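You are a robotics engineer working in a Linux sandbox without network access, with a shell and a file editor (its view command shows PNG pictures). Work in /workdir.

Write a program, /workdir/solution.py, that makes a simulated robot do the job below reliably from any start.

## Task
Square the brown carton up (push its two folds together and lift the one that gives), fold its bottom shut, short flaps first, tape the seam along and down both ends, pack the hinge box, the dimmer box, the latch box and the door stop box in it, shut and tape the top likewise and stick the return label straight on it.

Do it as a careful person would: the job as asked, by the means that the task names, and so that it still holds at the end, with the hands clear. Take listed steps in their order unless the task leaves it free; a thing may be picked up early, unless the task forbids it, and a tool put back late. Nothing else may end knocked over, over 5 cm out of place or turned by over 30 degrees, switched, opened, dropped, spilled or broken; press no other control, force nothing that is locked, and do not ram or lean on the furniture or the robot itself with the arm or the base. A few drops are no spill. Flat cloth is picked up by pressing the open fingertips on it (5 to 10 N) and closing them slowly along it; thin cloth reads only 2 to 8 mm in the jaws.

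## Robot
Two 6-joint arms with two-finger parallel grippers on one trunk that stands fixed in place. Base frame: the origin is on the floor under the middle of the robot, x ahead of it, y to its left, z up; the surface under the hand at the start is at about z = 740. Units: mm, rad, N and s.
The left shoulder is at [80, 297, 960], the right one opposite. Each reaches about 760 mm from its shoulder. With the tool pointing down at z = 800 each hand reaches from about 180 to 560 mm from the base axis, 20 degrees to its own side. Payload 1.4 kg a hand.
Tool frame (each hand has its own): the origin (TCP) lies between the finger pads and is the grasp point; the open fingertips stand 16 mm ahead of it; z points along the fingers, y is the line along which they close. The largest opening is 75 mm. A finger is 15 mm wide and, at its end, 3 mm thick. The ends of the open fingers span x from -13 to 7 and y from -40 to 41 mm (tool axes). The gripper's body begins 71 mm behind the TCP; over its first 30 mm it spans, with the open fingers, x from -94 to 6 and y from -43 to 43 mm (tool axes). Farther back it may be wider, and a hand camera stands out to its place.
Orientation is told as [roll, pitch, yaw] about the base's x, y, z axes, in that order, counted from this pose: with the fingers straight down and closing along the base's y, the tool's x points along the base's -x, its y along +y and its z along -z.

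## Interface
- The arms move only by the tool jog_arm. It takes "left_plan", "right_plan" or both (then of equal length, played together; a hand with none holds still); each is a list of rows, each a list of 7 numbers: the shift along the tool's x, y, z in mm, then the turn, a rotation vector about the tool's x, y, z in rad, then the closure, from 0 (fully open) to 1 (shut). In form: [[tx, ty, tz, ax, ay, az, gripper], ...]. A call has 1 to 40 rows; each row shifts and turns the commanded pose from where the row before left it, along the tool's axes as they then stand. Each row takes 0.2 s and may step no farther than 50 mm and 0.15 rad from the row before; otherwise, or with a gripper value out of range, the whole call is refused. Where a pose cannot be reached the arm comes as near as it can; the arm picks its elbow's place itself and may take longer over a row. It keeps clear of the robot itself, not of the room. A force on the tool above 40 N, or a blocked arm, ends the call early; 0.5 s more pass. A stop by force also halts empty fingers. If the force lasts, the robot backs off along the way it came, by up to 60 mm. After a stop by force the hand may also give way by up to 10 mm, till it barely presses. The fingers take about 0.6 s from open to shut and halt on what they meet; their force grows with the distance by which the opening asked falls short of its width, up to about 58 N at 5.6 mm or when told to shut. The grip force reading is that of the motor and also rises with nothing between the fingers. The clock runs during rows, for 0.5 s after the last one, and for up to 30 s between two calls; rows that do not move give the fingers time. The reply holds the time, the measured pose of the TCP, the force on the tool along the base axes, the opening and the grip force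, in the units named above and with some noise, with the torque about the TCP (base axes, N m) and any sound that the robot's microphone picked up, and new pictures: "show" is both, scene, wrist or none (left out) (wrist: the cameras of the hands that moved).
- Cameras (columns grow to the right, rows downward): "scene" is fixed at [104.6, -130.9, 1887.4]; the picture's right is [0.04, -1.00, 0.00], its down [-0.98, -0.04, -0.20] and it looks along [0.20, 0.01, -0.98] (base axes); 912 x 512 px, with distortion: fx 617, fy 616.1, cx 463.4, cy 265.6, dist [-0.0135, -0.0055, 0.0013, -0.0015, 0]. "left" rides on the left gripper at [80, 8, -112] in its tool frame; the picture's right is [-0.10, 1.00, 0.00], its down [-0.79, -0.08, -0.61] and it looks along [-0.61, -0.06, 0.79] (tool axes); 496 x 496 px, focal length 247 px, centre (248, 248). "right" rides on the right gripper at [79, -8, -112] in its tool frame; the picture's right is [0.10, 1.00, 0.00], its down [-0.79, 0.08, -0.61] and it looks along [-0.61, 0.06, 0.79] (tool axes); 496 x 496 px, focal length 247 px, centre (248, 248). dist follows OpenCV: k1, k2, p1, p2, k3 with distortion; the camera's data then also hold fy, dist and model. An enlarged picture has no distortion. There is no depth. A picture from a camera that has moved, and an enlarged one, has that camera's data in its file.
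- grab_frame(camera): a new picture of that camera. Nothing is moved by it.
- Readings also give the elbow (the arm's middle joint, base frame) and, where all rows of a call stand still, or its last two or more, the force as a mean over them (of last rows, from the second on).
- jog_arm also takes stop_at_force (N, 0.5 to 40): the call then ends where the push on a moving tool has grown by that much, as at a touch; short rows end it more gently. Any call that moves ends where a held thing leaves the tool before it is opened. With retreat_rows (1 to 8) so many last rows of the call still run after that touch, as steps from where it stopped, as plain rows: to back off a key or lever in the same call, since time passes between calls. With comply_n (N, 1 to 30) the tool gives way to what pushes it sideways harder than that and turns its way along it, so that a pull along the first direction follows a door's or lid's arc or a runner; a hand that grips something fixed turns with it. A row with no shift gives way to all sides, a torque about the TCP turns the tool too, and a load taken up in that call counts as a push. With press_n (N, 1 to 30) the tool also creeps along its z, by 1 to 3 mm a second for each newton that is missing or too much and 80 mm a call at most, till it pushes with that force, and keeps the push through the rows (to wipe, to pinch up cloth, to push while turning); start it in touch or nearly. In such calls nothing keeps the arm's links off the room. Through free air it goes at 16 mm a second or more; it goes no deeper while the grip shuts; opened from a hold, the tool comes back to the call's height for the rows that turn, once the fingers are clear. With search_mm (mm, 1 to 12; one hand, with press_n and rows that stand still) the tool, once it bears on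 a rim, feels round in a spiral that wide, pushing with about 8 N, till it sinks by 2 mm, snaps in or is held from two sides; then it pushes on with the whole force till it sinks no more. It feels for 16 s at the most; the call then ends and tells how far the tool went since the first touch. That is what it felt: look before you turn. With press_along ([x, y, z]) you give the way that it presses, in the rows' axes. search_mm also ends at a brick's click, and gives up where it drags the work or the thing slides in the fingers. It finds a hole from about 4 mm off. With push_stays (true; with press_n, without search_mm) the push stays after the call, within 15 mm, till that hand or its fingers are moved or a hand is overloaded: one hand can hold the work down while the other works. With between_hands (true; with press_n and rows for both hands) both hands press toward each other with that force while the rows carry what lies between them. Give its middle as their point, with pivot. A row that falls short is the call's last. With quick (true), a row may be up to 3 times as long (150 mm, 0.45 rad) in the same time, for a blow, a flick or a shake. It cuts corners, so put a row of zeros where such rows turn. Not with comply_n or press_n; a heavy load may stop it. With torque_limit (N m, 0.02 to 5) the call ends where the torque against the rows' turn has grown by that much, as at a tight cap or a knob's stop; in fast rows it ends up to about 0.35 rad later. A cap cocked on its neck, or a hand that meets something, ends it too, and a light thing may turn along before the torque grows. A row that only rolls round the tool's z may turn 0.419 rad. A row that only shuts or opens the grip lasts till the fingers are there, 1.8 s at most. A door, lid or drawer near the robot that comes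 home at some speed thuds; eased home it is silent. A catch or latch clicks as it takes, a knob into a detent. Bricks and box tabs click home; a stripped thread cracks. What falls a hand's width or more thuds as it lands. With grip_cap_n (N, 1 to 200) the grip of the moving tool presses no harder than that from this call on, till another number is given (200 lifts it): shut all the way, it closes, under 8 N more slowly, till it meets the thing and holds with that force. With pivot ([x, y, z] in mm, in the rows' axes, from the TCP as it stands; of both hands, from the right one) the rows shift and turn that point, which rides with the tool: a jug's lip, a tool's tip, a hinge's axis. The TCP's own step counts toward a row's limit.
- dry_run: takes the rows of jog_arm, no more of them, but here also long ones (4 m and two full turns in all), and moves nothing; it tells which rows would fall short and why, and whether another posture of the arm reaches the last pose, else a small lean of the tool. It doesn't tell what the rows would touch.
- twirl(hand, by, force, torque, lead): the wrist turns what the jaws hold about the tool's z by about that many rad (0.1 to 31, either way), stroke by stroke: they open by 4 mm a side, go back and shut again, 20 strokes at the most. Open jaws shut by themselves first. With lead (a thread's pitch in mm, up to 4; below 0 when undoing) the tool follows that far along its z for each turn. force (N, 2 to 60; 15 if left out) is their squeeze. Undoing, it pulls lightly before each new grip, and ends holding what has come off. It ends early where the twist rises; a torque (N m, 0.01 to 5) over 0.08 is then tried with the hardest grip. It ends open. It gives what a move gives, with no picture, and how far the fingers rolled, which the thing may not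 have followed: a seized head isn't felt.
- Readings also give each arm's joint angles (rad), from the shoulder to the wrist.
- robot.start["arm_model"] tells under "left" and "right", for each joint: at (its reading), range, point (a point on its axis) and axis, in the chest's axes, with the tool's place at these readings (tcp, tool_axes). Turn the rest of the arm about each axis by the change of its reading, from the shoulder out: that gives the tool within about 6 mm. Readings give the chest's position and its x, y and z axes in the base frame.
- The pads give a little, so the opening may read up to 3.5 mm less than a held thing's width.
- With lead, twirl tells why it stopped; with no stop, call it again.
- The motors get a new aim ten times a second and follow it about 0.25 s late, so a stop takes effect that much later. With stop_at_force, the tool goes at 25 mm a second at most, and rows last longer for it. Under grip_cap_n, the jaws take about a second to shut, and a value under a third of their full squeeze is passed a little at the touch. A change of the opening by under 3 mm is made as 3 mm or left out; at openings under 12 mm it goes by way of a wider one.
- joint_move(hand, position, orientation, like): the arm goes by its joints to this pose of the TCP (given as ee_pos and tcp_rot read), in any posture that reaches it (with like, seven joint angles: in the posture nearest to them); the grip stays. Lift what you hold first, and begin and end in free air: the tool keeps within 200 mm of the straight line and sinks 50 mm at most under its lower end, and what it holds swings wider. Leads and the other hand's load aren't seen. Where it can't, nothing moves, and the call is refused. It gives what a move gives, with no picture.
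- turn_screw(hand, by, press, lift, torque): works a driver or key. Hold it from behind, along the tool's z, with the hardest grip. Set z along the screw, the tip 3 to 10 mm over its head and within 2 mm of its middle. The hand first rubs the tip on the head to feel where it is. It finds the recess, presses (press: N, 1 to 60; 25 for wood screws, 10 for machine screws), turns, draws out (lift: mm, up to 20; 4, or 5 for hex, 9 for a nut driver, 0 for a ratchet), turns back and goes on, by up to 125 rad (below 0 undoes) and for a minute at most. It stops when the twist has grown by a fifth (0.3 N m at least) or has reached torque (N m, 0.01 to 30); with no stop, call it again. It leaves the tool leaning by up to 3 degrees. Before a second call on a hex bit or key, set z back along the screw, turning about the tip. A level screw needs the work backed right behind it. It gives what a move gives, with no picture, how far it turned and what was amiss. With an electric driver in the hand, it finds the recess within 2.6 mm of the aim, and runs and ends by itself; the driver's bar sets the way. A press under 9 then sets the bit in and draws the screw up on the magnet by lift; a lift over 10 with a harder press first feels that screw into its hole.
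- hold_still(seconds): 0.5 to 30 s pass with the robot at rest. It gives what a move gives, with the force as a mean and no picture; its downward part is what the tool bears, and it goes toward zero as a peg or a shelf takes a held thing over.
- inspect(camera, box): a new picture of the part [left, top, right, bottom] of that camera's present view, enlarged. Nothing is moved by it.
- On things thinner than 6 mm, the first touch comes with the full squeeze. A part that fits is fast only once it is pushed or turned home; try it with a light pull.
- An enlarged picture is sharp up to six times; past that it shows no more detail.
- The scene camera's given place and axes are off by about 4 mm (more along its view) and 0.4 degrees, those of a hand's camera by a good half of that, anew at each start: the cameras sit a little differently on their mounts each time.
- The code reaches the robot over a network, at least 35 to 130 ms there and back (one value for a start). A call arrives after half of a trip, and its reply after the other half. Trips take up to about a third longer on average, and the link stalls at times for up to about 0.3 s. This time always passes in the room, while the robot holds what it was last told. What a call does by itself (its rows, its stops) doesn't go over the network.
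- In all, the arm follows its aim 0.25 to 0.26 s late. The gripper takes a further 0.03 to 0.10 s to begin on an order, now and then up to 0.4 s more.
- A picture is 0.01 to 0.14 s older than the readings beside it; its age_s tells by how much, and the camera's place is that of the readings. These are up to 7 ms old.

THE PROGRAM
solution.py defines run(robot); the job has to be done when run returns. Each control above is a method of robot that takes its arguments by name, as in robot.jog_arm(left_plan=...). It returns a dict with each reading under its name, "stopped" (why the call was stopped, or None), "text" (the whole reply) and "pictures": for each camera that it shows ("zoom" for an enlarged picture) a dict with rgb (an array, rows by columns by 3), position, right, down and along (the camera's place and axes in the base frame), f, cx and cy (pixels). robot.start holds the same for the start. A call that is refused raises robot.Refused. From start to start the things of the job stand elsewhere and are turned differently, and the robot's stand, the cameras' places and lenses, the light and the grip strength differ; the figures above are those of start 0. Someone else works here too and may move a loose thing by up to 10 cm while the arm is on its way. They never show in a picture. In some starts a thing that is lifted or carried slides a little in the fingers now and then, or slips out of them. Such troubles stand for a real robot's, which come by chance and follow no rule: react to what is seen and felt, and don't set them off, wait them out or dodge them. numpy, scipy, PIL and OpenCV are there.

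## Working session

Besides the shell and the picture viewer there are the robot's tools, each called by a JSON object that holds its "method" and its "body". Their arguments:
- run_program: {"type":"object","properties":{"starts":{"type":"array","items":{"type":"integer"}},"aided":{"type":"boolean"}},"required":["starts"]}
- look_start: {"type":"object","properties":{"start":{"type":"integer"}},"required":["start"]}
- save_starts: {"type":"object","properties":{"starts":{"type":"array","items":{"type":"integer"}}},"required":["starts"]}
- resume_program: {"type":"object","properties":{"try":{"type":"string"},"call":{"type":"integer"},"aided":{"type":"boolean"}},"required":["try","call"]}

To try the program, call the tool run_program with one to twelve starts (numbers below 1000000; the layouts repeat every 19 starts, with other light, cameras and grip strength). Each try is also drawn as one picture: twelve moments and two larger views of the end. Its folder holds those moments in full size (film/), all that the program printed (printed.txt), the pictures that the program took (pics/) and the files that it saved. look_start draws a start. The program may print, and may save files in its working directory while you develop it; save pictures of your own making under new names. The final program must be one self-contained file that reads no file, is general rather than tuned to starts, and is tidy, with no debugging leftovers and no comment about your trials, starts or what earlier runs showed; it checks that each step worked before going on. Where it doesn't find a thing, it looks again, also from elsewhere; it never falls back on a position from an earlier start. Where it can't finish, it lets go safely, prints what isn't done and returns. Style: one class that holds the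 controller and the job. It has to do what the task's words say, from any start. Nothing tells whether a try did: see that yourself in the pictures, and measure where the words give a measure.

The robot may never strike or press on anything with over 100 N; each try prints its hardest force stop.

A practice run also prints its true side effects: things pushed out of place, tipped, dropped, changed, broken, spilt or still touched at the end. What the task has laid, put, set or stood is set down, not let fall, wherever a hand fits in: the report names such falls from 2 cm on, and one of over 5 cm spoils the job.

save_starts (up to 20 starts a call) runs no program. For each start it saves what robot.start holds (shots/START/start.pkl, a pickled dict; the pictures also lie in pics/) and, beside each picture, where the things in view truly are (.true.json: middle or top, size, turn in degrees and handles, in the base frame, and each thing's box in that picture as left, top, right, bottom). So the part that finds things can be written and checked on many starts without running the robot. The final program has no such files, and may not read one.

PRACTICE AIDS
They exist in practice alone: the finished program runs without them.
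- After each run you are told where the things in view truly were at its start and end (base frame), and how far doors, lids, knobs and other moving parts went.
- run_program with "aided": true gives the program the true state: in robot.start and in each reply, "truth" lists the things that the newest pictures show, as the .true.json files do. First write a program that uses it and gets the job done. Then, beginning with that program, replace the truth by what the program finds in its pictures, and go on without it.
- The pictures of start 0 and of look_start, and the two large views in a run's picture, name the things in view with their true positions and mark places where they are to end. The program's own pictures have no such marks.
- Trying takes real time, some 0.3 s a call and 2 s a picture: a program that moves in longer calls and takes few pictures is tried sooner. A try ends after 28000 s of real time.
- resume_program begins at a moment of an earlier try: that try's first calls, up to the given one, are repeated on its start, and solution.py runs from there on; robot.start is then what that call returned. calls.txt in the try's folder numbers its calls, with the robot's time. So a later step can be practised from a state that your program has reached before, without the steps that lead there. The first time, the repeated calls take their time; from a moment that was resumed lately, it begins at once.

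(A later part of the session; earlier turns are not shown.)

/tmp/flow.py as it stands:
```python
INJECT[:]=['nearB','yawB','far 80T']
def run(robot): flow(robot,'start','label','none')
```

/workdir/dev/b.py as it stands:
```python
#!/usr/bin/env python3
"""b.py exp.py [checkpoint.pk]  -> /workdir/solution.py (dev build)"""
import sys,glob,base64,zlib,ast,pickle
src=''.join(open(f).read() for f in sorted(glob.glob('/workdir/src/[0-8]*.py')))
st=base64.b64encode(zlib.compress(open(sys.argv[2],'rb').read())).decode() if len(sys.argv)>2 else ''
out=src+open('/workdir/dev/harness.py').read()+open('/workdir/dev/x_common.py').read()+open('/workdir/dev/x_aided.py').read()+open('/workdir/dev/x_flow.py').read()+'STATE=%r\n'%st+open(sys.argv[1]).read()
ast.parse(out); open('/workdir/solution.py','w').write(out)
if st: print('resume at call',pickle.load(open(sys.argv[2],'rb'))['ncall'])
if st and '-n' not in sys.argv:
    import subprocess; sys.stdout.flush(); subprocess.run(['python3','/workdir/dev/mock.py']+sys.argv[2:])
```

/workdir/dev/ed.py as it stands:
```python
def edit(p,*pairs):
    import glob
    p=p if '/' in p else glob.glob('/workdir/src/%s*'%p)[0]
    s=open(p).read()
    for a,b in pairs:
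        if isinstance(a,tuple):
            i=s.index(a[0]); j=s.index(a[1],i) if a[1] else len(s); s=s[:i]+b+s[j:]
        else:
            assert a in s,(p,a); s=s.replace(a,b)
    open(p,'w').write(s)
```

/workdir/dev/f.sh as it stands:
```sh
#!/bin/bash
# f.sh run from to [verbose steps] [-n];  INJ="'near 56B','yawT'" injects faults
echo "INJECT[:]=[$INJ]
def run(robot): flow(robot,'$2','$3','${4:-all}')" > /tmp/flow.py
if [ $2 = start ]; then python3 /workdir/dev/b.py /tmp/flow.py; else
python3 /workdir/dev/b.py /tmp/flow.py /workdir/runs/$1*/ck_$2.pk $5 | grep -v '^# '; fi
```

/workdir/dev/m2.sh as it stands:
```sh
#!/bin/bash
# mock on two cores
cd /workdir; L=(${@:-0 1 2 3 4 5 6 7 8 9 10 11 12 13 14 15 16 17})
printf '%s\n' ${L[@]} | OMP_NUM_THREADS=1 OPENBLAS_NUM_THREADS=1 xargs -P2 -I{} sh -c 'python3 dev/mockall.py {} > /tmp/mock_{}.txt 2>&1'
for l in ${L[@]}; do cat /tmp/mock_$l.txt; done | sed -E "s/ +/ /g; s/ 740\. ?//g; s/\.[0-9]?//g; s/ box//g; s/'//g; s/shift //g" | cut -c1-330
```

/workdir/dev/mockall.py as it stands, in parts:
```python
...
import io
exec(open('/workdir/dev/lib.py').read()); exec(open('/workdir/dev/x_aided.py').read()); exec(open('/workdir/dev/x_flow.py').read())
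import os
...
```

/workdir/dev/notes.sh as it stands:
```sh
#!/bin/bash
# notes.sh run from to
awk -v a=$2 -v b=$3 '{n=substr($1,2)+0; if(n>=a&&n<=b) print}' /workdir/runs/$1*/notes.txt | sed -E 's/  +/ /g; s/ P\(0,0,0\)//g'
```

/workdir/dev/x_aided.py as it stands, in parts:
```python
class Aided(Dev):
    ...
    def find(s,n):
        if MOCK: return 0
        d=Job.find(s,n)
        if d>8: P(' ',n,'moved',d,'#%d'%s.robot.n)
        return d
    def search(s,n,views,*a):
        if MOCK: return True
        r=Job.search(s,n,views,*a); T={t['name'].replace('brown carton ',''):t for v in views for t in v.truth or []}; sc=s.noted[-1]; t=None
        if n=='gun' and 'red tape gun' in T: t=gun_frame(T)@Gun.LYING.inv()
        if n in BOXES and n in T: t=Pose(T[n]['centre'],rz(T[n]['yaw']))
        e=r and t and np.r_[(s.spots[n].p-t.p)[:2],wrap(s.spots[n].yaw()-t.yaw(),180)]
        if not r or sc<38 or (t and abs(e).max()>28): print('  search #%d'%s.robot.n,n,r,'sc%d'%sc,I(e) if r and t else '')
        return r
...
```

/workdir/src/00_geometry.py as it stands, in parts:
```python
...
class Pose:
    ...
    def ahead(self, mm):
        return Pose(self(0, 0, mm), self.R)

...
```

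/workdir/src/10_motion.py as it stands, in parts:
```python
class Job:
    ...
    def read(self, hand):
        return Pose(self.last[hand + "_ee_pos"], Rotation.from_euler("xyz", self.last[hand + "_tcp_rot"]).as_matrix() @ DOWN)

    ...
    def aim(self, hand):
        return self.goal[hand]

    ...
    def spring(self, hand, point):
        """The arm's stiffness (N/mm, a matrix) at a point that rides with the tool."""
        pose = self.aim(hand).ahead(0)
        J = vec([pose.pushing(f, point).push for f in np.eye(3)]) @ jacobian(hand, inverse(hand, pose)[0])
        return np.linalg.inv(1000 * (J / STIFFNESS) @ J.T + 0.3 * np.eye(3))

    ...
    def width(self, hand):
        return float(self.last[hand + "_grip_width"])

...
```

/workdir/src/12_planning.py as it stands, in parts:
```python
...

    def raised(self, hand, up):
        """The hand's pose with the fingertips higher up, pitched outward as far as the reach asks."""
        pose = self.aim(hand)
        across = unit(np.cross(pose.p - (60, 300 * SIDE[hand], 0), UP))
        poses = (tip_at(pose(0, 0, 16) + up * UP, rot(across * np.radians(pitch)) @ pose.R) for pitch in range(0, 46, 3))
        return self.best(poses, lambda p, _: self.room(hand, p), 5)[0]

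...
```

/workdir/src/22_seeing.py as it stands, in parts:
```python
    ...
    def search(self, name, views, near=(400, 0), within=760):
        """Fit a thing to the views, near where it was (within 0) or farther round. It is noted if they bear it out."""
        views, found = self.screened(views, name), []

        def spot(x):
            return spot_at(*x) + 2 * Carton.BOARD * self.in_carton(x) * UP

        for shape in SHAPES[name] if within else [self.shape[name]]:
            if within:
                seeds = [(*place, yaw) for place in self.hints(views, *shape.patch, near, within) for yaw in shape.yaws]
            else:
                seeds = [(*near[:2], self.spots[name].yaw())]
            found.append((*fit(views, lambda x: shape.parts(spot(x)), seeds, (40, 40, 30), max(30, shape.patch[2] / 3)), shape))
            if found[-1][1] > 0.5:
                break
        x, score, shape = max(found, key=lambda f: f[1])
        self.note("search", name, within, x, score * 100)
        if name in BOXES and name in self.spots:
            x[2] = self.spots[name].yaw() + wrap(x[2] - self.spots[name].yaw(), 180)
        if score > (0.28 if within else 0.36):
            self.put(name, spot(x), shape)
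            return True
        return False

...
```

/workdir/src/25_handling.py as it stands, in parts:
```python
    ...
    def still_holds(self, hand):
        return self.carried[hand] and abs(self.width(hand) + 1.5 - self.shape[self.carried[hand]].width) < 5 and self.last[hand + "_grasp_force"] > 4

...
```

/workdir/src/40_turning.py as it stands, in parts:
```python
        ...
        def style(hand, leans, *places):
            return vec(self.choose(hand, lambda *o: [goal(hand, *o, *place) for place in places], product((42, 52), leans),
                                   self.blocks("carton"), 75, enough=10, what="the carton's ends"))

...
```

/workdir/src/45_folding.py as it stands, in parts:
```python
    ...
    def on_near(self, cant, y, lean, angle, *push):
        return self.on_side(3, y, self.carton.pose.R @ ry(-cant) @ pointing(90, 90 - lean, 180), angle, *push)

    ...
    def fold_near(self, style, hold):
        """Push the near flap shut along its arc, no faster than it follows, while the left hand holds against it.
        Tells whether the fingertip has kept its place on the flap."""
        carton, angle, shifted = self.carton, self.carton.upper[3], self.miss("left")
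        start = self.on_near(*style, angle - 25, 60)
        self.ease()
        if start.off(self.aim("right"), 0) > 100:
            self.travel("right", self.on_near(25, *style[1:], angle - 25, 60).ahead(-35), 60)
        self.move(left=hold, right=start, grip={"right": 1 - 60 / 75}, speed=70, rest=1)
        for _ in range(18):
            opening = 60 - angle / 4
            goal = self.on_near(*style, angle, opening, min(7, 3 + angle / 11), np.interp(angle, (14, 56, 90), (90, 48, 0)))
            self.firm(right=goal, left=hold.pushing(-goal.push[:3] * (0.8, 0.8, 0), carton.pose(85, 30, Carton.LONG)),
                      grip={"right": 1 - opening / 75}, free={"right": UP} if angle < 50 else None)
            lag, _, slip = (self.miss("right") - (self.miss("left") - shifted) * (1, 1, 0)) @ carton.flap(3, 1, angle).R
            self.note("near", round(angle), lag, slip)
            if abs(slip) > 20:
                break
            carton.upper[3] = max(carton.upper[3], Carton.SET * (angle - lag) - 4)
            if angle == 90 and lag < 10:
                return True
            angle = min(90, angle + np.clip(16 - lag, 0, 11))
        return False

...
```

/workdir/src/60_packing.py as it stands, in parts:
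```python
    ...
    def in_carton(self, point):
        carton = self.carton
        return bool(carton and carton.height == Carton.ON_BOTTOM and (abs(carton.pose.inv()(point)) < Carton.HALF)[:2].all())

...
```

{"method": "run_program", "body": {"starts": [2,15,17,5], "aided": true}}

```text
start 2: the program ran to its end; ended at 1143 s after 897 calls; force stops 0; side effects: none; picture: runs/086_start2/film.png
truly, at the start (base frame, mm): hinge box middle [350.0, 395.0, 754.0], turned 94.0 degrees; brown carton inside top [479.0, 269.0, 828.0], turned -93.0 degrees; dimmer box middle [431.0, 543.0, 759.0], turned 0.0 degrees; latch box middle [686.0, 470.0, 756.0], turned -144.0 degrees; door stop box middle [557.0, 471.0, 757.0], turned -9.0 degrees; return label middle [524.0, -342.0, 815.0], turned -77.0 degrees; brown carton left bottom flap middle [436.0, 307.0, 749.0], turned to 0.0 degrees (shut 90.0, open 0.0); brown carton right bottom flap middle [424.0, 67.0, 745.0], turned to -0.0 degrees (shut 90.0, open 0.0); brown carton back bottom flap middle [421.0, 102.0, 752.0], turned to 0.0 degrees (shut 90.0, open 0.0); brown carton front bottom flap middle [430.0, 272.0, 742.0], turned to 0.0 degrees (shut 90.0, open 0.0); brown carton left wall middle [526.0, 302.0, 749.0], turned to 2.0 degrees (shut 90.0, open 0.0); brown carton right wall middle [513.0, 62.0, 745.0], turned to 2.0 degrees (shut 90.0, open 0.0); brown carton back wall middle [515.0, 97.0, 752.0], turned to 178.0 degrees (shut 90.0, open 0.0); red tape gun middle [519.0, -145.0, 769.0], turned 7.0 degrees; brown carton left top flap middle [615.0, 297.0, 749.0], turned to 0.0 degrees (shut 90.0, open 0.0); brown carton right top flap middle [603.0, 58.0, 745.0], turned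 to -0.0 degrees (shut 90.0, open 0.0)
truly, at the end (base frame, mm): brown carton middle [457.0, 107.0, 792.0], turned 8.0 degrees; return label middle [475.0, -24.0, 845.0], turned -81.0 degrees; brown carton front top flap middle [463.0, 64.0, 843.0], turned to 90.2 degrees (shut 90.0, open 0.0); brown carton left top flap middle [392.0, 11.0, 839.0], turned to 90.0 degrees (shut 90.0, open 0.0); label feeder middle [549.0, -336.0, 777.0], turned -77.0 degrees; brown carton back wall middle [483.0, -65.0, 792.0], turned to 90.7 degrees (shut 90.0, open 0.0); brown carton left wall middle [350.0, 4.0, 792.0], turned to 89.3 degrees (shut 90.0, open 0.0); brown carton back top flap middle [477.0, -22.0, 843.0], turned to 90.2 degrees (shut 90.0, open 0.0); red tape gun middle [523.0, -145.0, 769.0], turned 8.0 degrees; brown carton right top flap middle [548.0, 32.0, 839.0], turned to 90.0 degrees (shut 90.0, open 0.0); brown carton left bottom flap middle [392.0, 11.0, 745.0], turned to 89.7 degrees (shut 90.0, open 0.0); brown carton back bottom flap middle [477.0, -22.0, 742.0], turned to 90.0 degrees (shut 90.0, open 0.0); brown carton right wall middle [591.0, 38.0, 792.0], turned to 89.3 degrees (shut 90.0, open 0.0)
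truly, parts that move: brown carton left bottom flap turns from 90 (shut) to 0 (open) degrees: 0 at the start, -0.3 to 142.8 on the way, 89.7 at the end; brown carton right bottom flap turns from 90 (shut) to 0 (open) degrees: -0 at the start, -0.9 to 139.4 on the way, 89.7 at the end; brown carton back bottom flap turns from 90 (shut) to 0 (open) degrees: 0 at the start, -17.5 to 90.3 on the way, 90 at the end; brown carton front bottom flap turns from 90 (shut) to 0 (open) degrees: 0 at the start, -32.9 to 90.3 on the way, 90 at the end; brown carton left wall turns from 90 (shut) to 0 (open) degrees: 2 at the start, 2 to 135 on the way, 89.3 at the end; brown carton right wall turns from 90 (shut) to 0 (open) degrees: 2 at the start, 2 to 135 on the way, 89.3 at the end; brown carton back wall turns from 90 (shut) to 0 (open) degrees: 178 at the start, 45 to 178 on the way, 90.7 at the end; brown carton left top flap turns from 90 (shut) to 0 (open) degrees: 0 at the start, -1.6 to 129.5 on the way, 90 at the end
# right the near flap [32, -62, 0] 3 (0.0s)
  INJECT nearB 203
While shutting and taping, injected.
  !! room right -4.2 call 217
  INJECT yawB 252
  [412] the hinge box was missed
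While packing, the hinge box was missed.
  hinge box moved 82.8 #417
  search #476 hinge box True sc37 (-18,-9,-16)
  search #476 dimmer box False sc33 
  search #495 hinge box False sc21 
  search #498 hinge box False sc18 
  hinge box moved 27.0 #501
  search #578 hinge box False sc22 
  search #581 hinge box False sc7 
  search #584 dimmer box False sc12 
  search #587 dimmer box False sc31 
  search #590 dimmer box False sc20 
  search #598 dimmer box True sc40 (-27,-497,-67)
  dimmer box moved 515.5 #598
  INJECT far 80T 678
While shutting and taping, injected.
  !! room right -4.0 call 692
  held #784 gun [ 1.9  0.6 -0.4  0.9  0.2 -0.6] 39.9
DONE label #897

start 15: the program ran to its end; ended at 1197 s after 978 calls; force stops 0; side effects: none; picture: runs/086_start15/film.png
truly, at the start (base frame, mm): brown carton middle [506.0, 145.0, 742.0], turned -90.0 degrees; hinge box middle [397.0, 365.0, 754.0], turned -91.0 degrees; brown carton inside top [461.0, 145.0, 828.0], turned -90.0 degrees; dimmer box middle [484.0, 365.0, 759.0], turned -92.0 degrees; latch box middle [571.0, 364.0, 756.0], turned -88.0 degrees; door stop box middle [715.0, 397.0, 757.0], turned 93.0 degrees; return label middle [604.0, -381.0, 815.0], turned -90.0 degrees; brown carton back bottom flap middle [411.0, -25.0, 752.0], turned to 0.0 degrees (shut 90.0, open 0.0); brown carton front bottom flap middle [412.0, 145.0, 742.0], turned to 0.0 degrees (shut 90.0, open 0.0); brown carton back wall middle [505.0, -25.0, 752.0], turned to 178.0 degrees (shut 90.0, open 0.0); brown carton left bottom flap middle [416.0, 180.0, 749.0], turned to 0.0 degrees (shut 90.0, open 0.0); brown carton left wall middle [506.0, 180.0, 749.0], turned to 2.0 degrees (shut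 90.0, open 0.0); brown carton back top flap middle [599.0, -26.0, 752.0], turned to 0.0 degrees (shut 90.0, open 0.0); red tape gun middle [523.0, -246.0, 769.0], turned 2.0 degrees; brown carton front top flap middle [600.0, 144.0, 742.0], turned to 0.0 degrees (shut 90.0, open 0.0); brown carton left top flap middle [596.0, 179.0, 749.0], turned to 0.0 degrees (shut 90.0, open 0.0)
truly, at the end (base frame, mm): brown carton middle [478.0, 65.0, 792.0], turned 7.0 degrees; return label middle [492.0, -60.0, 845.0], turned -82.0 degrees; brown carton back top flap middle [496.0, -64.0, 843.0], turned to 90.2 degrees (shut 90.0, open 0.0); brown carton left top flap middle [412.0, -30.0, 839.0], turned to 90.0 degrees (shut 90.0, open 0.0); brown carton back wall middle [501.0, -107.0, 792.0], turned to 90.7 degrees (shut 90.0, open 0.0); red tape gun middle [524.0, -247.0, 769.0], turned 2.0 degrees; brown carton left wall middle [369.0, -36.0, 792.0], turned to 89.3 degrees (shut 90.0, open 0.0); brown carton front top flap middle [484.0, 22.0, 843.0], turned to 90.2 degrees (shut 90.0, open 0.0); brown carton left bottom flap middle [412.0, -30.0, 745.0], turned to 89.7 degrees (shut 90.0, open 0.0); brown carton right top flap middle [568.0, -12.0, 839.0], turned to 90.0 degrees (shut 90.0, open 0.0); label feeder middle [630.0, -381.0, 777.0], turned -90.0 degrees; brown carton front bottom flap middle [484.0, 22.0, 742.0], turned to 90.0 degrees (shut 90.0, open 0.0); brown carton right wall middle [611.0, -6.0, 792.0], turned to 89.3 degrees (shut 90.0, open 0.0)
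truly, parts that move: brown carton back bottom flap turns from 90 (shut) to 0 (open) degrees: 0 at the start, -17.2 to 90.3 on the way, 90 at the end; brown carton front bottom flap turns from 90 (shut) to 0 (open) degrees: 0 at the start, -24.4 to 90.3 on the way, 90 at the end; brown carton back wall turns from 90 (shut) to 0 (open) degrees: 178 at the start, 45 to 178 on the way, 90.7 at the end; brown carton left bottom flap turns from 90 (shut) to 0 (open) degrees: 0 at the start, 0 to 142.4 on the way, 89.7 at the end; brown carton left wall turns from 90 (shut) to 0 (open) degrees: 2 at the start, 2 to 135 on the way, 89.3 at the end; brown carton back top flap turns from 90 (shut) to 0 (open) degrees: 0 at the start, -23 to 90.3 on the way, 90.2 at the end; brown carton front top flap turns from 90 (shut) to 0 (open) degrees: 0 at the start, -10.4 to 90.3 on the way, 90.2 at the end; brown carton left top flap turns from 90 (shut) to 0 (open) degrees: 0 at the start, -1.5 to 131.4 on the way, 90 at the end
  INJECT nearB 204
While shutting and taping, injected.
  INJECT yawB 252
  !! room right -2.6 call 376
  search #425 hinge box False sc30 
  search #457 hinge box False sc32 
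  search #476 dimmer box False sc11 
  latch box moved 9.2 #486
  search #506 dimmer box False sc29 
  [526] the door stop box was missed
While packing, the door stop box was missed.
  search #531 door stop box False sc22 
  search #534 door stop box False sc24 
  [554] the door stop box was missed
While packing, the door stop box was missed.
  search #559 door stop box False sc17 
  search #562 door stop box False sc25 
  [583] the door stop box was missed
While packing, the door stop box was missed.
  search #588 door stop box False sc15 
  search #591 door stop box True sc30 (13,-107,-87)
  door stop box moved 165.8 #591
  search #598 door stop box False sc-48 
  door stop box moved 166.0 #601
  search #661 dimmer box False sc15 
  search #677 hinge box False sc32 
  hinge box moved 11.4 #680
  INJECT far 80T 761
While shutting and taping, injected.
  gun moved 20.1 #798
DONE label #978

start 17: the program ran to its end; ended at 386 s after 250 calls; force stops 0; side effects: none; picture: runs/086_start17/film.png
truly, at the start (base frame, mm): brown carton middle [451.0, 72.0, 742.0], turned -82.0 degrees; hinge box middle [363.0, 297.0, 754.0], turned 87.0 degrees; brown carton inside top [407.0, 65.0, 828.0], turned -82.0 degrees; dimmer box middle [371.0, 443.0, 759.0], turned 97.0 degrees; latch box middle [559.0, 368.0, 756.0], turned 10.0 degrees; door stop box middle [737.0, 332.0, 757.0], turned -80.0 degrees; return label middle [535.0, -480.0, 815.0], turned -90.0 degrees; brown carton back bottom flap middle [382.0, -110.0, 752.0], turned to 0.0 degrees (shut 90.0, open 0.0); brown carton right bottom flap middle [391.0, -144.0, 745.0], turned to -0.0 degrees (shut 90.0, open 0.0); brown carton front bottom flap middle [358.0, 58.0, 742.0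], turned to 0.0 degrees (shut 90.0, open 0.0); brown carton left bottom flap middle [357.0, 94.0, 749.0], turned to 0.0 degrees (shut 90.0, open 0.0); brown carton back wall middle [475.0, -96.0, 752.0], turned to 178.0 degrees (shut 90.0, open 0.0); brown carton left wall middle [446.0, 106.0, 749.0], turned to 2.0 degrees (shut 90.0, open 0.0); red tape gun middle [432.0, -290.0, 769.0], turned 4.0 degrees; brown carton left top flap middle [535.0, 119.0, 749.0], turned to 0.0 degrees (shut 90.0, open 0.0); brown carton back top flap middle [568.0, -83.0, 752.0], turned to 0.0 degrees (shut 90.0, open 0.0)
truly, at the end (base frame, mm): brown carton middle [392.0, -113.0, 876.0], turned -34.0 degrees; hinge box middle [363.0, 297.0, 754.0], turned 87.0 degrees; brown carton inside top [440.0, -41.0, 921.0], turned -34.0 degrees; dimmer box middle [371.0, 443.0, 759.0], turned 97.0 degrees; latch box middle [559.0, 368.0, 756.0], turned 10.0 degrees; door stop box middle [737.0, 332.0, 757.0], turned -80.0 degrees; return label middle [535.0, -480.0, 815.0], turned -90.0 degrees; brown carton front bottom flap middle [403.0, -97.0, 966.0], turned to 27.1 degrees (shut 90.0, open 0.0); red tape gun middle [320.0, -331.0, 769.0], turned 39.0 degrees; brown carton left bottom flap middle [375.0, 3.0, 927.0], turned to 85.0 degrees (shut 90.0, open 0.0); brown carton left wall middle [340.0, 27.0, 876.0], turned to 89.7 degrees (shut 90.0, open 0.0); brown carton back bottom flap middle [480.0, 16.0, 967.0], turned to 23.5 degrees (shut 90.0, open 0.0); brown carton back wall middle [489.0, 31.0, 876.0], turned to 90.3 degrees (shut 90.0, open 0.0); brown carton front top flap middle [392.0, -113.0, 783.0], turned to 0.6 degrees (shut 90.0, open 0.0); brown carton right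 bottom flap middle [506.0, -85.0, 928.0], turned to 84.3 degrees (shut 90.0, open 0.0); brown carton left top flap middle [340.0, 27.0, 787.0], turned to 0.0 degrees (shut 90.0, open 0.0)
truly, parts that move: brown carton back bottom flap turns from 90 (shut) to 0 (open) degrees: 0 at the start, -18.2 to 43.8 on the way, 23.5 at the end; brown carton right bottom flap turns from 90 (shut) to 0 (open) degrees: -0 at the start, -0.9 to 132.5 on the way, 84.3 at the end; brown carton front bottom flap turns from 90 (shut) to 0 (open) degrees: 0 at the start, -24 to 58.3 on the way, 27.1 at the end; brown carton left bottom flap turns from 90 (shut) to 0 (open) degrees: 0 at the start, -0.1 to 140.9 on the way, 85 at the end; brown carton back wall turns from 90 (shut) to 0 (open) degrees: 178 at the start, 45 to 178 on the way, 90.3 at the end; brown carton left wall turns from 90 (shut) to 0 (open) degrees: 2 at the start, 2 to 135 on the way, 89.7 at the end; brown carton left top flap turns from 90 (shut) to 0 (open) degrees: 0 at the start, 0 to 0 on the way, 0 at the end; brown carton back top flap turns from 90 (shut) to 0 (open) degrees: 0 at the start, -0.3 to 5.1 on the way, 1.2 at the end
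  gun moved 8.4 #118
  INJECT nearB 203
While shutting and taping, injected.
  !! room right -11.4 call 217
While shutting and taping, out of reach.
  !! room right -11.4 call 230
While shutting and taping, out of reach.
  !! room right -11.4 call 243
While shutting and taping, out of reach.
FAILED in taped0 #250 Failed('shutting and taping did not succeed') [('repeat', 1279)]

start 5: the program ran to its end; ended at 405 s after 250 calls; force stops 0; side effects: none; picture: runs/086_start5/film.png
truly, at the start (base frame, mm): hinge box middle [397.0, 406.0, 754.0], turned 146.0 degrees; brown carton inside top [430.0, 221.0, 828.0], turned -101.0 degrees; dimmer box middle [590.0, 495.0, 759.0], turned -67.0 degrees; latch box middle [759.0, 445.0, 756.0], turned 168.0 degrees; door stop box middle [674.0, 348.0, 757.0], turned 130.0 degrees; return label middle [531.0, -358.0, 815.0], turned -101.0 degrees; brown carton back bottom flap middle [350.0, 64.0, 752.0], turned to 0.0 degrees (shut 90.0, open 0.0); brown carton back wall middle [442.0, 46.0, 752.0], turned to 178.0 degrees (shut 90.0, open 0.0); brown carton left bottom flap middle [392.0, 264.0, 749.0], turned to 0.0 degrees (shut 90.0, open 0.0); brown carton front bottom flap middle [382.0, 230.0, 742.0], turned to 0.0 degrees (shut 90.0, open 0.0); brown carton back top flap middle [534.0, 28.0, 752.0], turned to 0.0 degrees (shut 90.0, open 0.0); brown carton left wall middle [481.0, 247.0, 749.0], turned to 2.0 degrees (shut 90.0, open 0.0); red tape gun middle [512.0, -191.0, 769.0], turned -2.0 degrees; brown carton front top flap middle [566.0, 195.0, 742.0], turned to 0.0 degrees (shut 90.0, open 0.0); brown carton left top flap middle [569.0, 230.0, 749.0], turned to 0.0 degrees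 (shut 90.0, open 0.0)
truly, at the end (base frame, mm): brown carton middle [400.0, -69.0, 876.0], turned -32.0 degrees; hinge box middle [397.0, 406.0, 754.0], turned 146.0 degrees; brown carton inside top [446.0, 4.0, 921.0], turned -32.0 degrees; dimmer box middle [590.0, 495.0, 759.0], turned -67.0 degrees; latch box middle [759.0, 445.0, 756.0], turned 168.0 degrees; door stop box middle [674.0, 348.0, 757.0], turned 130.0 degrees; return label middle [531.0, -358.0, 815.0], turned -101.0 degrees; brown carton front bottom flap middle [412.0, -50.0, 964.0], turned to 31.8 degrees (shut 90.0, open 0.0); red tape gun middle [411.0, -258.0, 769.0], turned 59.0 degrees; brown carton right bottom flap middle [513.0, -38.0, 927.0], turned to 85.3 degrees (shut 90.0, open 0.0); brown carton left bottom flap middle [379.0, 46.0, 927.0], turned to 85.5 degrees (shut 90.0, open 0.0); brown carton left wall middle [343.0, 69.0, 876.0], turned to 89.9 degrees (shut 90.0, open 0.0); brown carton back bottom flap middle [483.0, 63.0, 967.0], turned to 23.2 degrees (shut 90.0, open 0.0); brown carton front top flap middle [400.0, -69.0, 783.0], turned to 1.0 degrees (shut 90.0, open 0.0); brown carton right wall middle [549.0, -61.0, 876.0], turned to 89.9 degrees (shut 90.0, open 0.0); brown carton back wall middle [492.0, 78.0, 876.0], turned to 90.1 degrees (shut 90.0, open 0.0)
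truly, parts that move: brown carton back bottom flap turns from 90 (shut) to 0 (open) degrees: 0 at the start, -16.8 to 43 on the way, 23.2 at the end; brown carton back wall turns from 90 (shut) to 0 (open) degrees: 178 at the start, 45 to 178 on the way, 90.1 at the end; brown carton left bottom flap turns from 90 (shut) to 0 (open) degrees: 0 at the start, 0 to 143.9 on the way, 85.5 at the end; brown carton front bottom flap turns from 90 (shut) to 0 (open) degrees: 0 at the start, -25.3 to 67.6 on the way, 31.8 at the end; brown carton back top flap turns from 90 (shut) to 0 (open) degrees: 0 at the start, -0.1 to 6.2 on the way, 0.7 at the end; brown carton left wall turns from 90 (shut) to 0 (open) degrees: 2 at the start, 2 to 135 on the way, 89.9 at the end; brown carton front top flap turns from 90 (shut) to 0 (open) degrees: 0 at the start, -0.3 to 3.9 on the way, 1 at the end; brown carton left top flap turns from 90 (shut) to 0 (open) degrees: 0 at the start, 0 to 0 on the way, 0 at the end
  INJECT nearB 203
While shutting and taping, injected.
  !! room right -12.3 call 217
While shutting and taping, out of reach.
  !! room right -12.3 call 230
While shutting and taping, out of reach.
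  !! room right -12.3 call 243
While shutting and taping, out of reach.
FAILED in taped0 #250 Failed('shutting and taping did not succeed') [('repeat', 1279)]
```

```bash
cd /workdir && cat > /tmp/e.py <<'EOF'
exec(open('/workdir/dev/ed.py').read())
edit('45',
('''self.on_near(25, *style[1:], angle - 25, 60).ahead(-35), 60)''','''self.raised("right", 35, start), 60)'''))
edit('12',('def raised(self, hand, up):','def raised(self, hand, up, pose=None):'),
('''        pose = self.aim(hand)
        across''','''        pose = pose or self.aim(hand)
        across'''))
EOF
python3 /tmp/e.py; cat src/60*; dev/notes.sh 086_start2 570 625 | cut -c1-110; grep near runs/086_start2/notes.txt | sed -E 's/  +/ /g; s/ P\(0,0,0\)//g' | head -22 | cut -c1-120
```

```text
    # ---- the boxes

    def grasps(self, name, tilts=(-32, -40, -25), shifts=(0, -8, 8), leans=(0,)):
        """Poses of the tool across a box, from its spot: by default those with which the hand fits into the carton."""
        length, _, height = self.shape[name].looks[0].size
        return [Pose(R=rz(turn)) @ Pose((shift, 0, max(20.5, height - 10) + abs(lean) / 4), rx(lean) @ pointing(0, 90 + tilt))
                for lean, shift, tilt, turn in product(leans, shifts, tilts, (0, 180)) if abs(shift) < length / 2 - 13]

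    def best_grasp(self, name, spot, grasps):
        blocks, opening = self.blocks("table", name), self.shape[name].width + 14
        return self.best(grasps, lambda grasp, beat: self.rate("left", [spot @ grasp + up * UP for up in (0, 30, 65)], blocks, opening,
                                                               beat=max(beat, -3)), 5)

    def rake(self, name):
        """Draw a box that is out of reach nearer, with the fingertips over its far edge."""
        box = self.things[name][0]
        outward = unit((box.pose.p - SHOULDER) * (1, 1, 0))
        across = box.pose.R[:, 1] * np.sign(box.pose.R[:, 1] @ outward)
        edge = box.pose.p + across * box.size[1] / 2 + UP * box.size[2] / 2

        def way(over, dip, roll):
            R = pointing(heading(outward + across), dip, roll)
            hook = Pose(edge + R[:, 2] * (over - 16) + UP * 6 / cos(dip), R)
            return [hook + 25 * UP, hook, hook - 100 * unit(outward + across)]

        above, hook, drawn = way(*self.choose("left", way, product((16, 10), (55, 45, 38, 32), (0, 45, -45, 90, -90)), self.blocks(name), 0,
                                              touching=30, enough=4, what="the " + name))
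        self.travel("left", above, 0)
        self.go("left", [hook, hook.pushing(-2 * UP), drawn.pushing(-2 * UP - outward), drawn + 40 * UP], speed=45)
        self.put(name, self.spots[name] + (drawn.p - hook.p))

    def shift_box(self, name):
        """Move a box out of the carton's way, to a place from where it can be packed."""
        grasp, room = self.best_grasp(name, self.spots[name],
                                      self.grasps(name, (-15, -30, 0, -42, 15, -52, 30), (0, 12, -12, 21, -21, 28, -28), (0, 14, -14)))
        if room < 1:
            return self.rake(name)
        balls, blocks, packing = self.shape[name].balls, self.blocks("table", name) + self.zone, self.grasps(name, shifts=(0,))

        def rating(place, beat):
            worst = min((distance(placed(place, balls), blocks) - 20) / 3, self.on_table(place.p) - 30)
            for grasps in ([grasp], packing):
                if worst > max(beat, 0):
                    worst = min(worst, self.best_grasp(name, place, grasps)[1])
            return worst

        turn = heading(grasp.R[:, 1]) - 90
        places = [Pose(SHOULDER + rz(azimuth) @ vec(radius, 0, 0), rz(azimuth - turn + skew)) for skew, radius, azimuth in
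                  product((0, 40, -40, 80, -80), (380, 350, 410, 320, 440, 290, 470, 500, 530), sorted(range(-20, 61, 4), key=lambda a: abs(a - 15)))]
        place, room = self.best(places, rating, 5)
        self.note("shift", name, place.p, place.yaw(), room)
        self.need(room > 0, "there is no free place for the %s" % name)
        if self.take("left", name, grasp):
            self.set_down("left", place)
            self.find(name)

    def in_carton(self, point):
        carton = self.carton
        return bool(carton and carton.height == Carton.ON_BOTTOM and (abs(carton.pose.inv()(point)) < Carton.HALF)[:2].all())

    def far_end(self):
        """The end of the carton away from the left shoulder: only there has the hand room to set a box down."""
        return -np.sign(self.carton.spot.inv()(SHOULDER)[1])

    def way_in(self):
        """The way of the held box down between the flaps, to a corner at the far end."""
        name, carton, end, hold = self.carried["left"], self.carton, self.far_end(), self.hold["left"]
        length, width, _ = self.shape[name].looks[0].size
        blocks = carton.blocks()[:8] + self.blocks("table", "carton")

        def way(pitch, inner, gap, lean, side):
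            R = ry(-side * lean) @ rx(end * pitch) @ rz(90 + 90 * end - heading(hold.R[:, 1]))
            place = Pose((side * (width / 2 + gap), end * (length / 2 + inner), 2 * Carton.BOARD + (width * sin(lean) + length * abs(sin(pitch))) / 2), R)
            return [carton.spot @ (place + (-side * inward, 0, up)) for inward, up in ((20, 200), (14, 130), (2, 50), (0, 14), (0, 0))]

        def rating(option, beat):
            places = way(*option)[::-1]
            room = distance(placed(places[0], self.shape[name].balls), blocks) - 7
            return room if room <= beat else min(room, self.rate("left", [p @ hold for p in places], blocks, width + 3, beat=beat))

        option, room = self.best(product((0, 7, -7, 14, -14), (8, 13, 4), (12, 17, 7, 2), (6, 11, 0), (1, -1)), rating, 5)
        self.note("way", name, option, room)
        self.need(room > -7, "there is no room for the %s in the carton" % name)
        return way(*option)

    def loose(self):
        """The boxes that are not packed, the nearest first."""
        return sorted((name for name in BOXES if not self.in_carton(self.spots[name].p)), key=lambda name: norm(self.spots[name].p - SHOULDER))

    def packed(self):
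        return [name for name in BOXES if name not in self.loose()]

    def put_carton(self, carton):
        """Note where the carton is, with the boxes in it."""
        for name in self.packed():
            self.put(name, carton.spot @ self.carton.spot.inv() @ self.spots[name])
        self.carton = carton

    def look_in(self):
        """See from above how the boxes lie in the carton."""
        def over(dip):
            return [self.carton.spot @ tip_at((-10, 0, 220), pointing(90 * self.far_end(), dip))]

        self.travel("left", *over(*self.choose("left", over, product((85, 78, 70, 60)), self.blocks(), 75, enough=3, what="a look")), 75)
        views = self.views_of(self.carton.pose.p, 260)
        self.find_carton(views)
        for name in self.packed():
            if not self.search(name, views, self.spots[name].p, 0):
                self.find(name)

    def turn_carton(self, spot):
        self.take_ends(spot, ["left"])
        self.let_go("left")
        self.look_in()

    def pack_next(self):
        """Take the next step of packing: two boxes go in at one end, then the carton is turned for the other two."""
        self.find_carton()
        if sum(self.carton.spot.inv()(self.spots[name].p)[1] * self.far_end() > 0 for name in self.packed()) > 1:
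            return self.turn_carton(self.pack_spots[int(self.far_end() < 0)])
        for name in self.loose():
            grasp, room = self.best_grasp(name, self.spots[name], self.grasps(name))
            if room > 0:
                if self.take("left", name, grasp):
                    self.set_down("left")
                    self.look_in()
                return
        self.shift_box(self.loose()[0])
#578 carton 0 [429.5 88.7 13.4 90.1] 75.3 |l e(-1,3,2) w75 |r e(1,-3,-3) w75
#578 carton #578 (429,89,13) sq90 sc75 err(-2,-1,-1,-1) (-1,0,-2,1) (90,90,90,90)
#578 search hinge box 0 [472.7 57.8 -88.7] 22.4 |l e(-1,3,2) w75 |r e(1,-3,-3) w75
#581 search hinge box 0 [478.9 37.2 -89.8] 7.3 |l e(-1,3,2) w75 |r e(1,-3,-3) w75
#584 search hinge box 160 [478.5 38.1 104.2] 56.2 |l e(-1,3,2) w75 |r e(1,-3,-3) w75
#584 search dimmer box 0 [412. 6. -74.2] 12.7 |l e(-1,3,2) w75 |r e(1,-3,-3) w75
#587 search dimmer box 0 [410.8 5.7 -76. ] 31.8 |l e(-1,3,2) w75 |r e(1,-3,-3) w75
#590 search dimmer box 160 [400.5 32.4 88.3] 20.6 |l e(-1,3,2) w75 |r e(1,-3,-3) w75
#598 search dimmer box 760 [ 387.1 -470.6 37. ] 40.0 |l e(2,3,5) w75 |r e(2,0,-3) w75
#598 search latch box 0 [445.1 144. 101.5] 62.9 |l e(2,3,5) w75 |r e(2,0,-3) w75
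#598 search door stop box 0 [379.2 125. 104.5] 81.1 |l e(2,3,5) w75 |r e(2,0,-3) w75
#598 STAGE packed |l e(2,3,5) w75 |r e(2,0,-3) w75 lbf=89 lw=89 (516,112,792) -76.0
#603 carton 0 [427.4 89.3 13.8 90.1] 73.0 |l e(2,3,5) w75 |r e(3,-3,-3) w75
#603 carton #603 (427,89,14) sq90 sc73 err(-4,0,0,-1) (-1,0,-2,1) (90,90,90,90)
#608 carton 0 [428.4 88.7 14.2 90.2] 78.4 |l e(2,2,2) w55 |r e(-2,-2,-4) w55
#608 carton #608 (428,89,14) sq90 sc78 err(-3,-1,0,-1) (-1,0,-2,1) (90,90,90,90)
#612 push 5 |l e(0,8,2) P(0,-1,0) w10 |r e(-4,8,-3) P(0,1,-5) w3
#613 push 12 |l e(0,5,2) P(1,-4,-1) w17 |r e(-4,9,-3) P(-1,2,-5) w3
#614 push 20 |l e(2,1,0) P(1,-5,-3) w24 |r e(-4,9,-3) P(-1,2,-5) w3
#615 push 30 |l e(0,0,0) P(1,-5,-3) w34 |r e(-2,5,-2) P(0,1,-5) w3
#616 push 42 |l e(0,0,-1) P(1,-4,-4) w34 |r e(-1,4,-3) P(0,0,-5) w3
#617 push 55 |l e(0,2,-1) P(1,-4,-4) w34 |r e(-1,3,-3) P(1,-1,-5) w3
#618 push 70 |l e(0,1,1) P(0,-3,-5) w34 |r e(0,2,-3) P(1,-2,-5) w3
#619 push 85 |l e(0,1,0) P(0,-2,-5) w34 |r e(0,1,-3) P(2,-3,-5) w3
#620 push 100 |l e(1,0,-1) P(-1,-1,-5) w37 |r e(0,0,-3) P(2,-4,-5) w3
#621 push 112 |l e(4,-5,-2) P(-1,0,-5) w37 |r e(0,0,-3) P(2,-5,-5) w3
#622 push 122 |l e(4,-8,-4) P(-2,1,-5) w37 |r e(0,-1,-3) P(3,-6,-5) w3
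#623 push 127 |l e(1,-5,-5) P(-2,3,-4) w37 |r e(0,-1,-3) P(3,-7,-5) w3
#624 push 128 |l e(-1,-4,-4) P(-3,3,-2) w37 |r e(0,-2,-3) P(3,-7,-5) w3
#197 near 0 0.7 -2.5 |l e(-3,-1,-4) P(-1,-3,-6) w3 |r e(0,-2,-2) P(1,3,0) w60
#198 near 11 2.3 0.7 |l e(-2,2,-4) P(-1,-3,-6) w3 |r e(3,-1,1) P(2,4,0) w58
#199 near 22 7.0 1.3 |l e(-3,3,-3) P(-2,-4,-5) w3 |r e(2,-5,4) P(2,5,-1) w55
#200 near 31 5.5 2.2 |l e(-2,3,-3) P(-2,-5,-5) w3 |r e(5,-3,5) P(2,6,-2) w53
#201 near 41 3.5 4.9 |l e(-3,3,-3) P(-2,-5,-5) w3 |r e(8,0,6) P(2,7,-3) w50
#202 near 52 3.9 6.0 |l e(-3,4,-4) P(-1,-5,-5) w3 |r e(8,2,7) P(1,6,-4) w47
#203 near 63 3.6 5.6 |l e(-3,3,-3) P(0,-5,-4) w3 |r e(8,4,6) P(0,4,-6) w44
#219 near 23 -18.9 13.1 |l e(-3,-5,-1) P(-2,-4,-4) w3 |r e(6,11,5) P(2,4,-1) w55
#220 near 34 -12.4 14.7 |l e(-2,-5,-1) P(-1,-4,-4) w3 |r e(5,8,5) P(2,3,-2) w52
#221 near 45 -8.3 15.9 |l e(-2,-5,-1) P(-1,-4,-4) w3 |r e(4,6,5) P(1,2,-4) w49
#222 near 56 -4.2 14.0 |l e(-2,-4,-1) P(1,-2,-4) w3 |r e(4,4,4) P(0,1,-5) w46
#223 near 67 -3.3 6.6 |l e(-1,-1,-1) P(2,-1,-5) w3 |r e(3,1,0) P(-1,-1,-6) w42
#224 near 78 -9.9 -1.1 |l e(0,-1,0) P(3,0,-5) w3 |r e(0,-5,-10) P(-2,-3,-7) w42
#225 near 89 0.7 -2.9 |l e(0,0,0) P(3,2,-5) w3 |r e(-1,-8,1) P(-3,-4,-6) w37
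#226 near 90 1.7 -2.5 |l e(0,1,0) P(3,2,-4) w3 |r e(-1,-6,2) P(-3,-3,-7) w37
#661 near 0 1.1 -4.7 |l e(0,-6,1) P(-1,-3,-6) w3 |r e(2,-4,-5) P(1,3,0) w60
#662 near 11 0.0 -3.0 |l e(0,-6,0) P(-2,-3,-6) w3 |r e(2,-3,-3) P(2,4,0) w57
#663 near 22 0.8 -1.0 |l e(1,-4,0) P(-2,-3,-6) w3 |r e(4,-3,-1) P(2,5,-1) w55
#664 near 33 3.3 -0.3 |l e(1,-4,0) P(-2,-3,-6) w3 |r e(3,-5,2) P(2,6,-2) w52
#665 near 44 3.8 1.9 |l e(1,-3,0) P(-2,-3,-6) w3 |r e(4,-3,4) P(2,7,-4) w50
#666 near 55 -1.3 3.0 |l e(1,-3,0) P(-2,-2,-6) w3 |r e(5,2,1) P(1,7,-5) w47
#667 near 66 -0.7 2.5 |l e(0,-2,0) P(-1,-1,-6) w3 |r e(5,2,0) P(0,5,-6) w44
```

```bash
cd /workdir && cat dev/lib.py | cut -c1-200; python3 - <<'EOF'
import pickle
d=pickle.load(open('/workdir/runs/086_start2/ck_packed.pk','rb'))
for k,v in d['spots'].items(): print(k,v[1].round())
EOF
dev/notes.sh 086_start15 515 610 | cut -c1-90 | grep -v 'carton'
```

```text
import glob,sys,json
exec(''.join(open(f).read() for f in sorted(glob.glob('/workdir/src/[0-8]*.py')))+open('/workdir/dev/harness.py').read())
def loadview(run,n):
    v=View.__new__(View); v.__dict__.update(dec(pickle.load(open(f'/workdir/runs/{run}/v{n:03d}.pk','rb')))); v.rgb=cv2.imread(f'/workdir/runs/{run}/v{n:03d}.png')[...,::-1].copy(); return v
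def loadtruth(run,n): return {t['name'].replace('brown carton ',''):t for t in pickle.load(open(f'/workdir/runs/{run}/t{n:03d}.pk','rb')) or []}
def viewlist(run): return sorted(int(f.split('/v')[-1][:-3]) for f in glob.glob(f'/workdir/runs/{run}/v[0-9]*.pk'))
def loadjob(run,ck):
    j=Job.__new__(Job); j.__dict__.update(dec(pickle.load(open(f'/workdir/runs/{run}/ck_{ck}.pk','rb')))); return j
def alltruth(s):
    T={}
    for c in ('scene','left','right'):
        for t in json.load(open(f'/workdir/shots/{s%19}/pics/000_{c}.true.json'))['things']: T[t['name'].replace('brown carton ','')]=t
    return T
def poly(im,v,Pts,col=(0,255,255),closed=True,k=1):
    Pts=vec(Pts)
    if closed: Pts=np.vstack([Pts,Pts[:1]])
    for a,b in zip(Pts[:-1],Pts[1:]):
        Q=a+(b-a)*np.linspace(0,1,12)[:,None]; Q=Q[(Q-v.pose.p)@v.pose.R[:,2]>10]
        if len(Q)>1: cv2.polylines(im,[np.round((v.project(Q)*k-.5)*16).astype(np.int32)],False,col,1,cv2.LINE_AA,4)
def rect(v,o,ex,ey,xr,yr,sc,grid=None):
    X,Y=np.meshgrid(np.arange(xr[0],xr[1],1/sc),np.arange(yr[1],yr[0],-1/sc))
    im=v.sample(v.project(vec(o)+X[...,None]*vec(ex)+Y[...,None]*vec(ey)),v.rgb)
    if grid:
        g=im.copy()
        for x in range(int(np.ceil(xr[0]/grid)*grid),int(xr[1]),grid):
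            u=int((x-xr[0])*sc); cv2.line(g,(u,0),(u,g.shape[0]),(0,255,255),1); cv2.putText(im,str(x),(u+2,12),0,.35,(255,255,0),1)
        for y in range(int(np.ceil(yr[0]/grid)*grid),int(yr[1]),grid):
            w=int((yr[1]-y)*sc); cv2.line(g,(0,w),(g.shape[1],w),(0,255,255),1); cv2.putText(im,str(y),(2,w-2),0,.35,(255,255,0),1)
        im=cv2.addWeighted(im,.75,g,.25,0)
    return im
def save(im,f='/tmp/m.png'): Image.fromarray(im).save(f)
def tile(ims,cols,w=None):
    if w: ims=[cv2.resize(i,(w,int(i.shape[0]*w/i.shape[1])),interpolation=cv2.INTER_AREA) for i in ims]
    h=max(i.shape[0] for i in ims);w=max(i.shape[1] for i in ims)
    ims=[np.pad(i,((0,h-i.shape[0]),(0,w-i.shape[1]),(0,0))) for i in ims]; ims+=[ims[0]*0]*(-len(ims)%cols)
    save(np.vstack([np.hstack(ims[i:i+cols]) for i in range(0,len(ims),cols)]))
exec(open('/workdir/dev/x_common.py').read())
def draw(im,v,parts,col=(0,255,255),k=1):
    e=edge_points(parts); P_=np.einsum("nij,nj->ni", vec([b.pose.R for b in parts])[e[0]], e[1]) + vec([b.pose.p for b in parts])[e[0]]
    for u in v.project(P_[v.outline(parts,e,3)[0]]): cv2.circle(im,tuple(np.int32((u*k-.5)*16).tolist()),24,col,-1,cv2.LINE_AA,4)
def fixview(j,v):
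    for k in 'balls grey grid arm_depth depth'.split(): setattr(v,k,None)
    v.maps={}
    if not hasattr(v,'strain'): v.strain=.5+(norm(j.goal[v.name].push[:3])/5 if v.name!='scene' else 0)
    if getattr(v,'hands',None) is None: v.hands={h:(forward(h,inverse(h,p)[0]-j.offset[h]*(v.call>24)),w) for h,(p,w) in v.arms.items()}
    return j.place_view(v)
def surveyed(run):
    j=loadjob(run,'cal'); j.things={}; j.carton=None; j.grey={}; j.held={h:None for h in HANDS}
    V=[loadview(run,n) for n in viewlist(run) if n<=j.ncall]
    for v in V:
        if not hasattr(v,'arms'):
            L=[l for l in open(f'/workdir/runs/{run}/log.txt') if 'left_ee_pos' in l and int(l.split()[0][1:])<=v.call]
            if L:
                g=lambda k:json.loads(re.search(k+r': (\[[^]]*\])',L[-1])[1]); v.arms={h:(Pose(g(h+'_ee_pos'),Rotation.from_euler('xyz',g(h+'_tcp_rot')).as_matrix()@DOWN),0) for h in HANDS}
    V=[fixview(j,v) for v in V if hasattr(v,'arms')]; j.learn_grey(V); return j,V
def show(v,parts,reach=3,H=496):
    k=H/v.rgb.shape[0]; im=cv2.resize(v.rgb,None,fx=k,fy=k)
    e=edge_points(parts); P_=np.einsum("nij,nj->ni", vec([b.pose.R for b in parts])[e[0]], e[1]) + vec([b.pose.p for b in parts])[e[0]]
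    i,out,end,clear,filled=v.outline(parts,e,reach)
    for u,c,f in zip(v.project(P_[i]),clear,filled): cv2.circle(im,tuple(np.int32((u*k-.5)*16).tolist()),32,(0,255,0) if c>.5 else (0,120,255) if f>.5 else (255,0,0),-1,cv2.LINE_AA,4)
    return im
def getviews(j,run,a,b): return [fixview(j,loadview(run,n)) for n in viewlist(run) if a<=n<=b]
def why(j,hand,way,opening,*without):
    for p in way:
        b=j.balls(hand,p,opening); G={n:distance(b,j.blocks(*[m for m in ['table','trunk','carton',*j.things] if m!=n])) for n in ['table','trunk','carton',*j.things] if n not in without}
        n=min(G,key=G.get); print(I(p.p),'room %.0f'%j.room(hand,p),I(np.degrees(inverse(hand,p)[0])),n,'%.0f'%G[n])
def found(L):
    run=[f for f in sorted(glob.glob('/workdir/runs/*/ck_found.pk')) if int(f.split('start')[-1].split('/')[0])%19==int(L)][-1].split('/')[-2]
    j=loadjob(run,'found'); j.note=lambda *a:0; j.plan_spots(); return j
leaflet [750. 187. 740.]
gun [ 426. -219.  740.]
label [ 518. -342.  740.]
hinge box [479.  38. 747.]
dimmer box [ 387. -471.  740.]
latch box [445. 144. 747.]
door stop box [379. 125. 747.]
carton [519. 264. 740.]
#516 shift door stop box [425.3 404.7 740. ] -164.0 15.0 |l e(-1,-2,-6) w0 |r e(2,0,-2) w7
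#520 search door stop box 0 [605. 389. 88.6] 88.4 |l e(0,-1,2) w66 |r e(2,0,-2) w74
#525 TROUBLE the door stop box was missed |l e(1,0,1) w54 |r e(2,0,-2) w74 Bbf=90 lbf=89 l
#531 search door stop box 0 [605.3 365. 94. ] 22.1 |l e(-5,-1,-12) w51 |r e(2,0,-2) w74
#534 search door stop box 160 [602.8 392.1 9.3] 24.2 |l e(-5,-1,-12) w51 |r e(2,0,-2) w74
#543 search door stop box 760 [599.6 386.9 89. ] 72.0 |l e(-2,0,-1) w75 |r e(0,-1,-2) w74
#546 shift door stop box [425.3 404.7 740. ] -164.0 15.0 |l e(-2,0,-1) w75 |r e(0,-1,-2) w
#550 search door stop box 0 [602.9 387.5 90. ] 85.8 |l e(0,-1,0) w67 |r e(0,-1,-2) w74
#553 TROUBLE the door stop box was missed |l e(1,0,0) w54 |r e(0,-1,-2) w74 Bbf=90 lbf=89 
#559 search door stop box 0 [604.6 361.9 98.6] 17.8 |l e(-4,-1,-12) w53 |r e(0,-1,-2) w74
#562 search door stop box 160 [614.4 360. 88.2] 25.2 |l e(-4,-1,-12) w53 |r e(0,-1,-2) w74
#570 search door stop box 760 [596.2 385.6 90.1] 71.0 |l e(-2,1,-1) w75 |r e(0,-1,-2) w74
#573 shift door stop box [425.3 404.7 740. ] -164.0 15.0 |l e(-2,1,-1) w75 |r e(0,-1,-2) w
#577 search door stop box 0 [598.8 386.2 91.3] 86.8 |l e(-1,1,1) w67 |r e(0,-1,-2) w74
#582 TROUBLE the door stop box was missed |l e(2,1,0) w54 |r e(0,-1,-2) w74 Bbf=90 lbf=89 
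#588 search door stop box 0 [621.3 364.9 109. ] 15.0 |l e(-3,-1,-12) w54 |r e(0,-1,-2) w74
#591 search door stop box 160 [614. 280.8 4. ] 30.5 |l e(-3,-1,-12) w54 |r e(0,-1,-2) w74
#598 search door stop box 0 [614. 280.8 4. ] -48.2 |l e(0,1,-5) w66 |r e(0,-1,-2) w74
#601 search door stop box 160 [598.6 385.5 93.9] 85.9 |l e(0,1,-5) w66 |r e(0,-1,-2) w74
#603 shift door stop box [425.3 404.7 740. ] -164.0 15.0 |l e(0,1,-5) w66 |r e(0,-1,-2) w7
#607 search door stop box 0 [598.9 387.2 94.1] 86.9 |l e(2,-1,2) w66 |r e(0,-1,-2) w74
```

```bash
cd /workdir && cat > /tmp/e.py <<'EOF'
exec(open('/workdir/dev/ed.py').read())
edit('60',
('''                self.find(name)

    def turn_carton''','''                with suppress(Failed):  # a box that is seen nowhere else lies hidden behind a wall
                    self.find(name)

    def turn_carton'''))
edit('22',('''        if score > (0.28 if within else 0.36):
''','''        if score > (0.55 if name in self.spots and self.in_carton(self.spots[name].p) and not self.in_carton(x) else 0.28 if within else 0.36):
'''))
edit('25',('''abs(self.width(hand) + 1.5 - self.shape[self.carried[hand]].width) < 5 and''','''abs(self.width(hand) - self.shape[self.carried[hand]].width) < 6.5 and'''))
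EOF
python3 /tmp/e.py; INJ="'nearB','far 80T'" dev/m2.sh 17 5 | grep -E '!!|rror' | sort | uniq -c | head; dev/f.sh 0 start label none
python3 - <<'EOF'
p='/workdir/dev/x_aided.py'; s=open(p).read()
s=s.replace("if not r or sc<38 or (t and abs(e).max()>28): print","if (not r and len(a)!=2) or (r and t and abs(e).max()>28): print")
open(p,'w').write(s)
EOF
dev/f.sh 0 start label none
```

```text
(no output)
```

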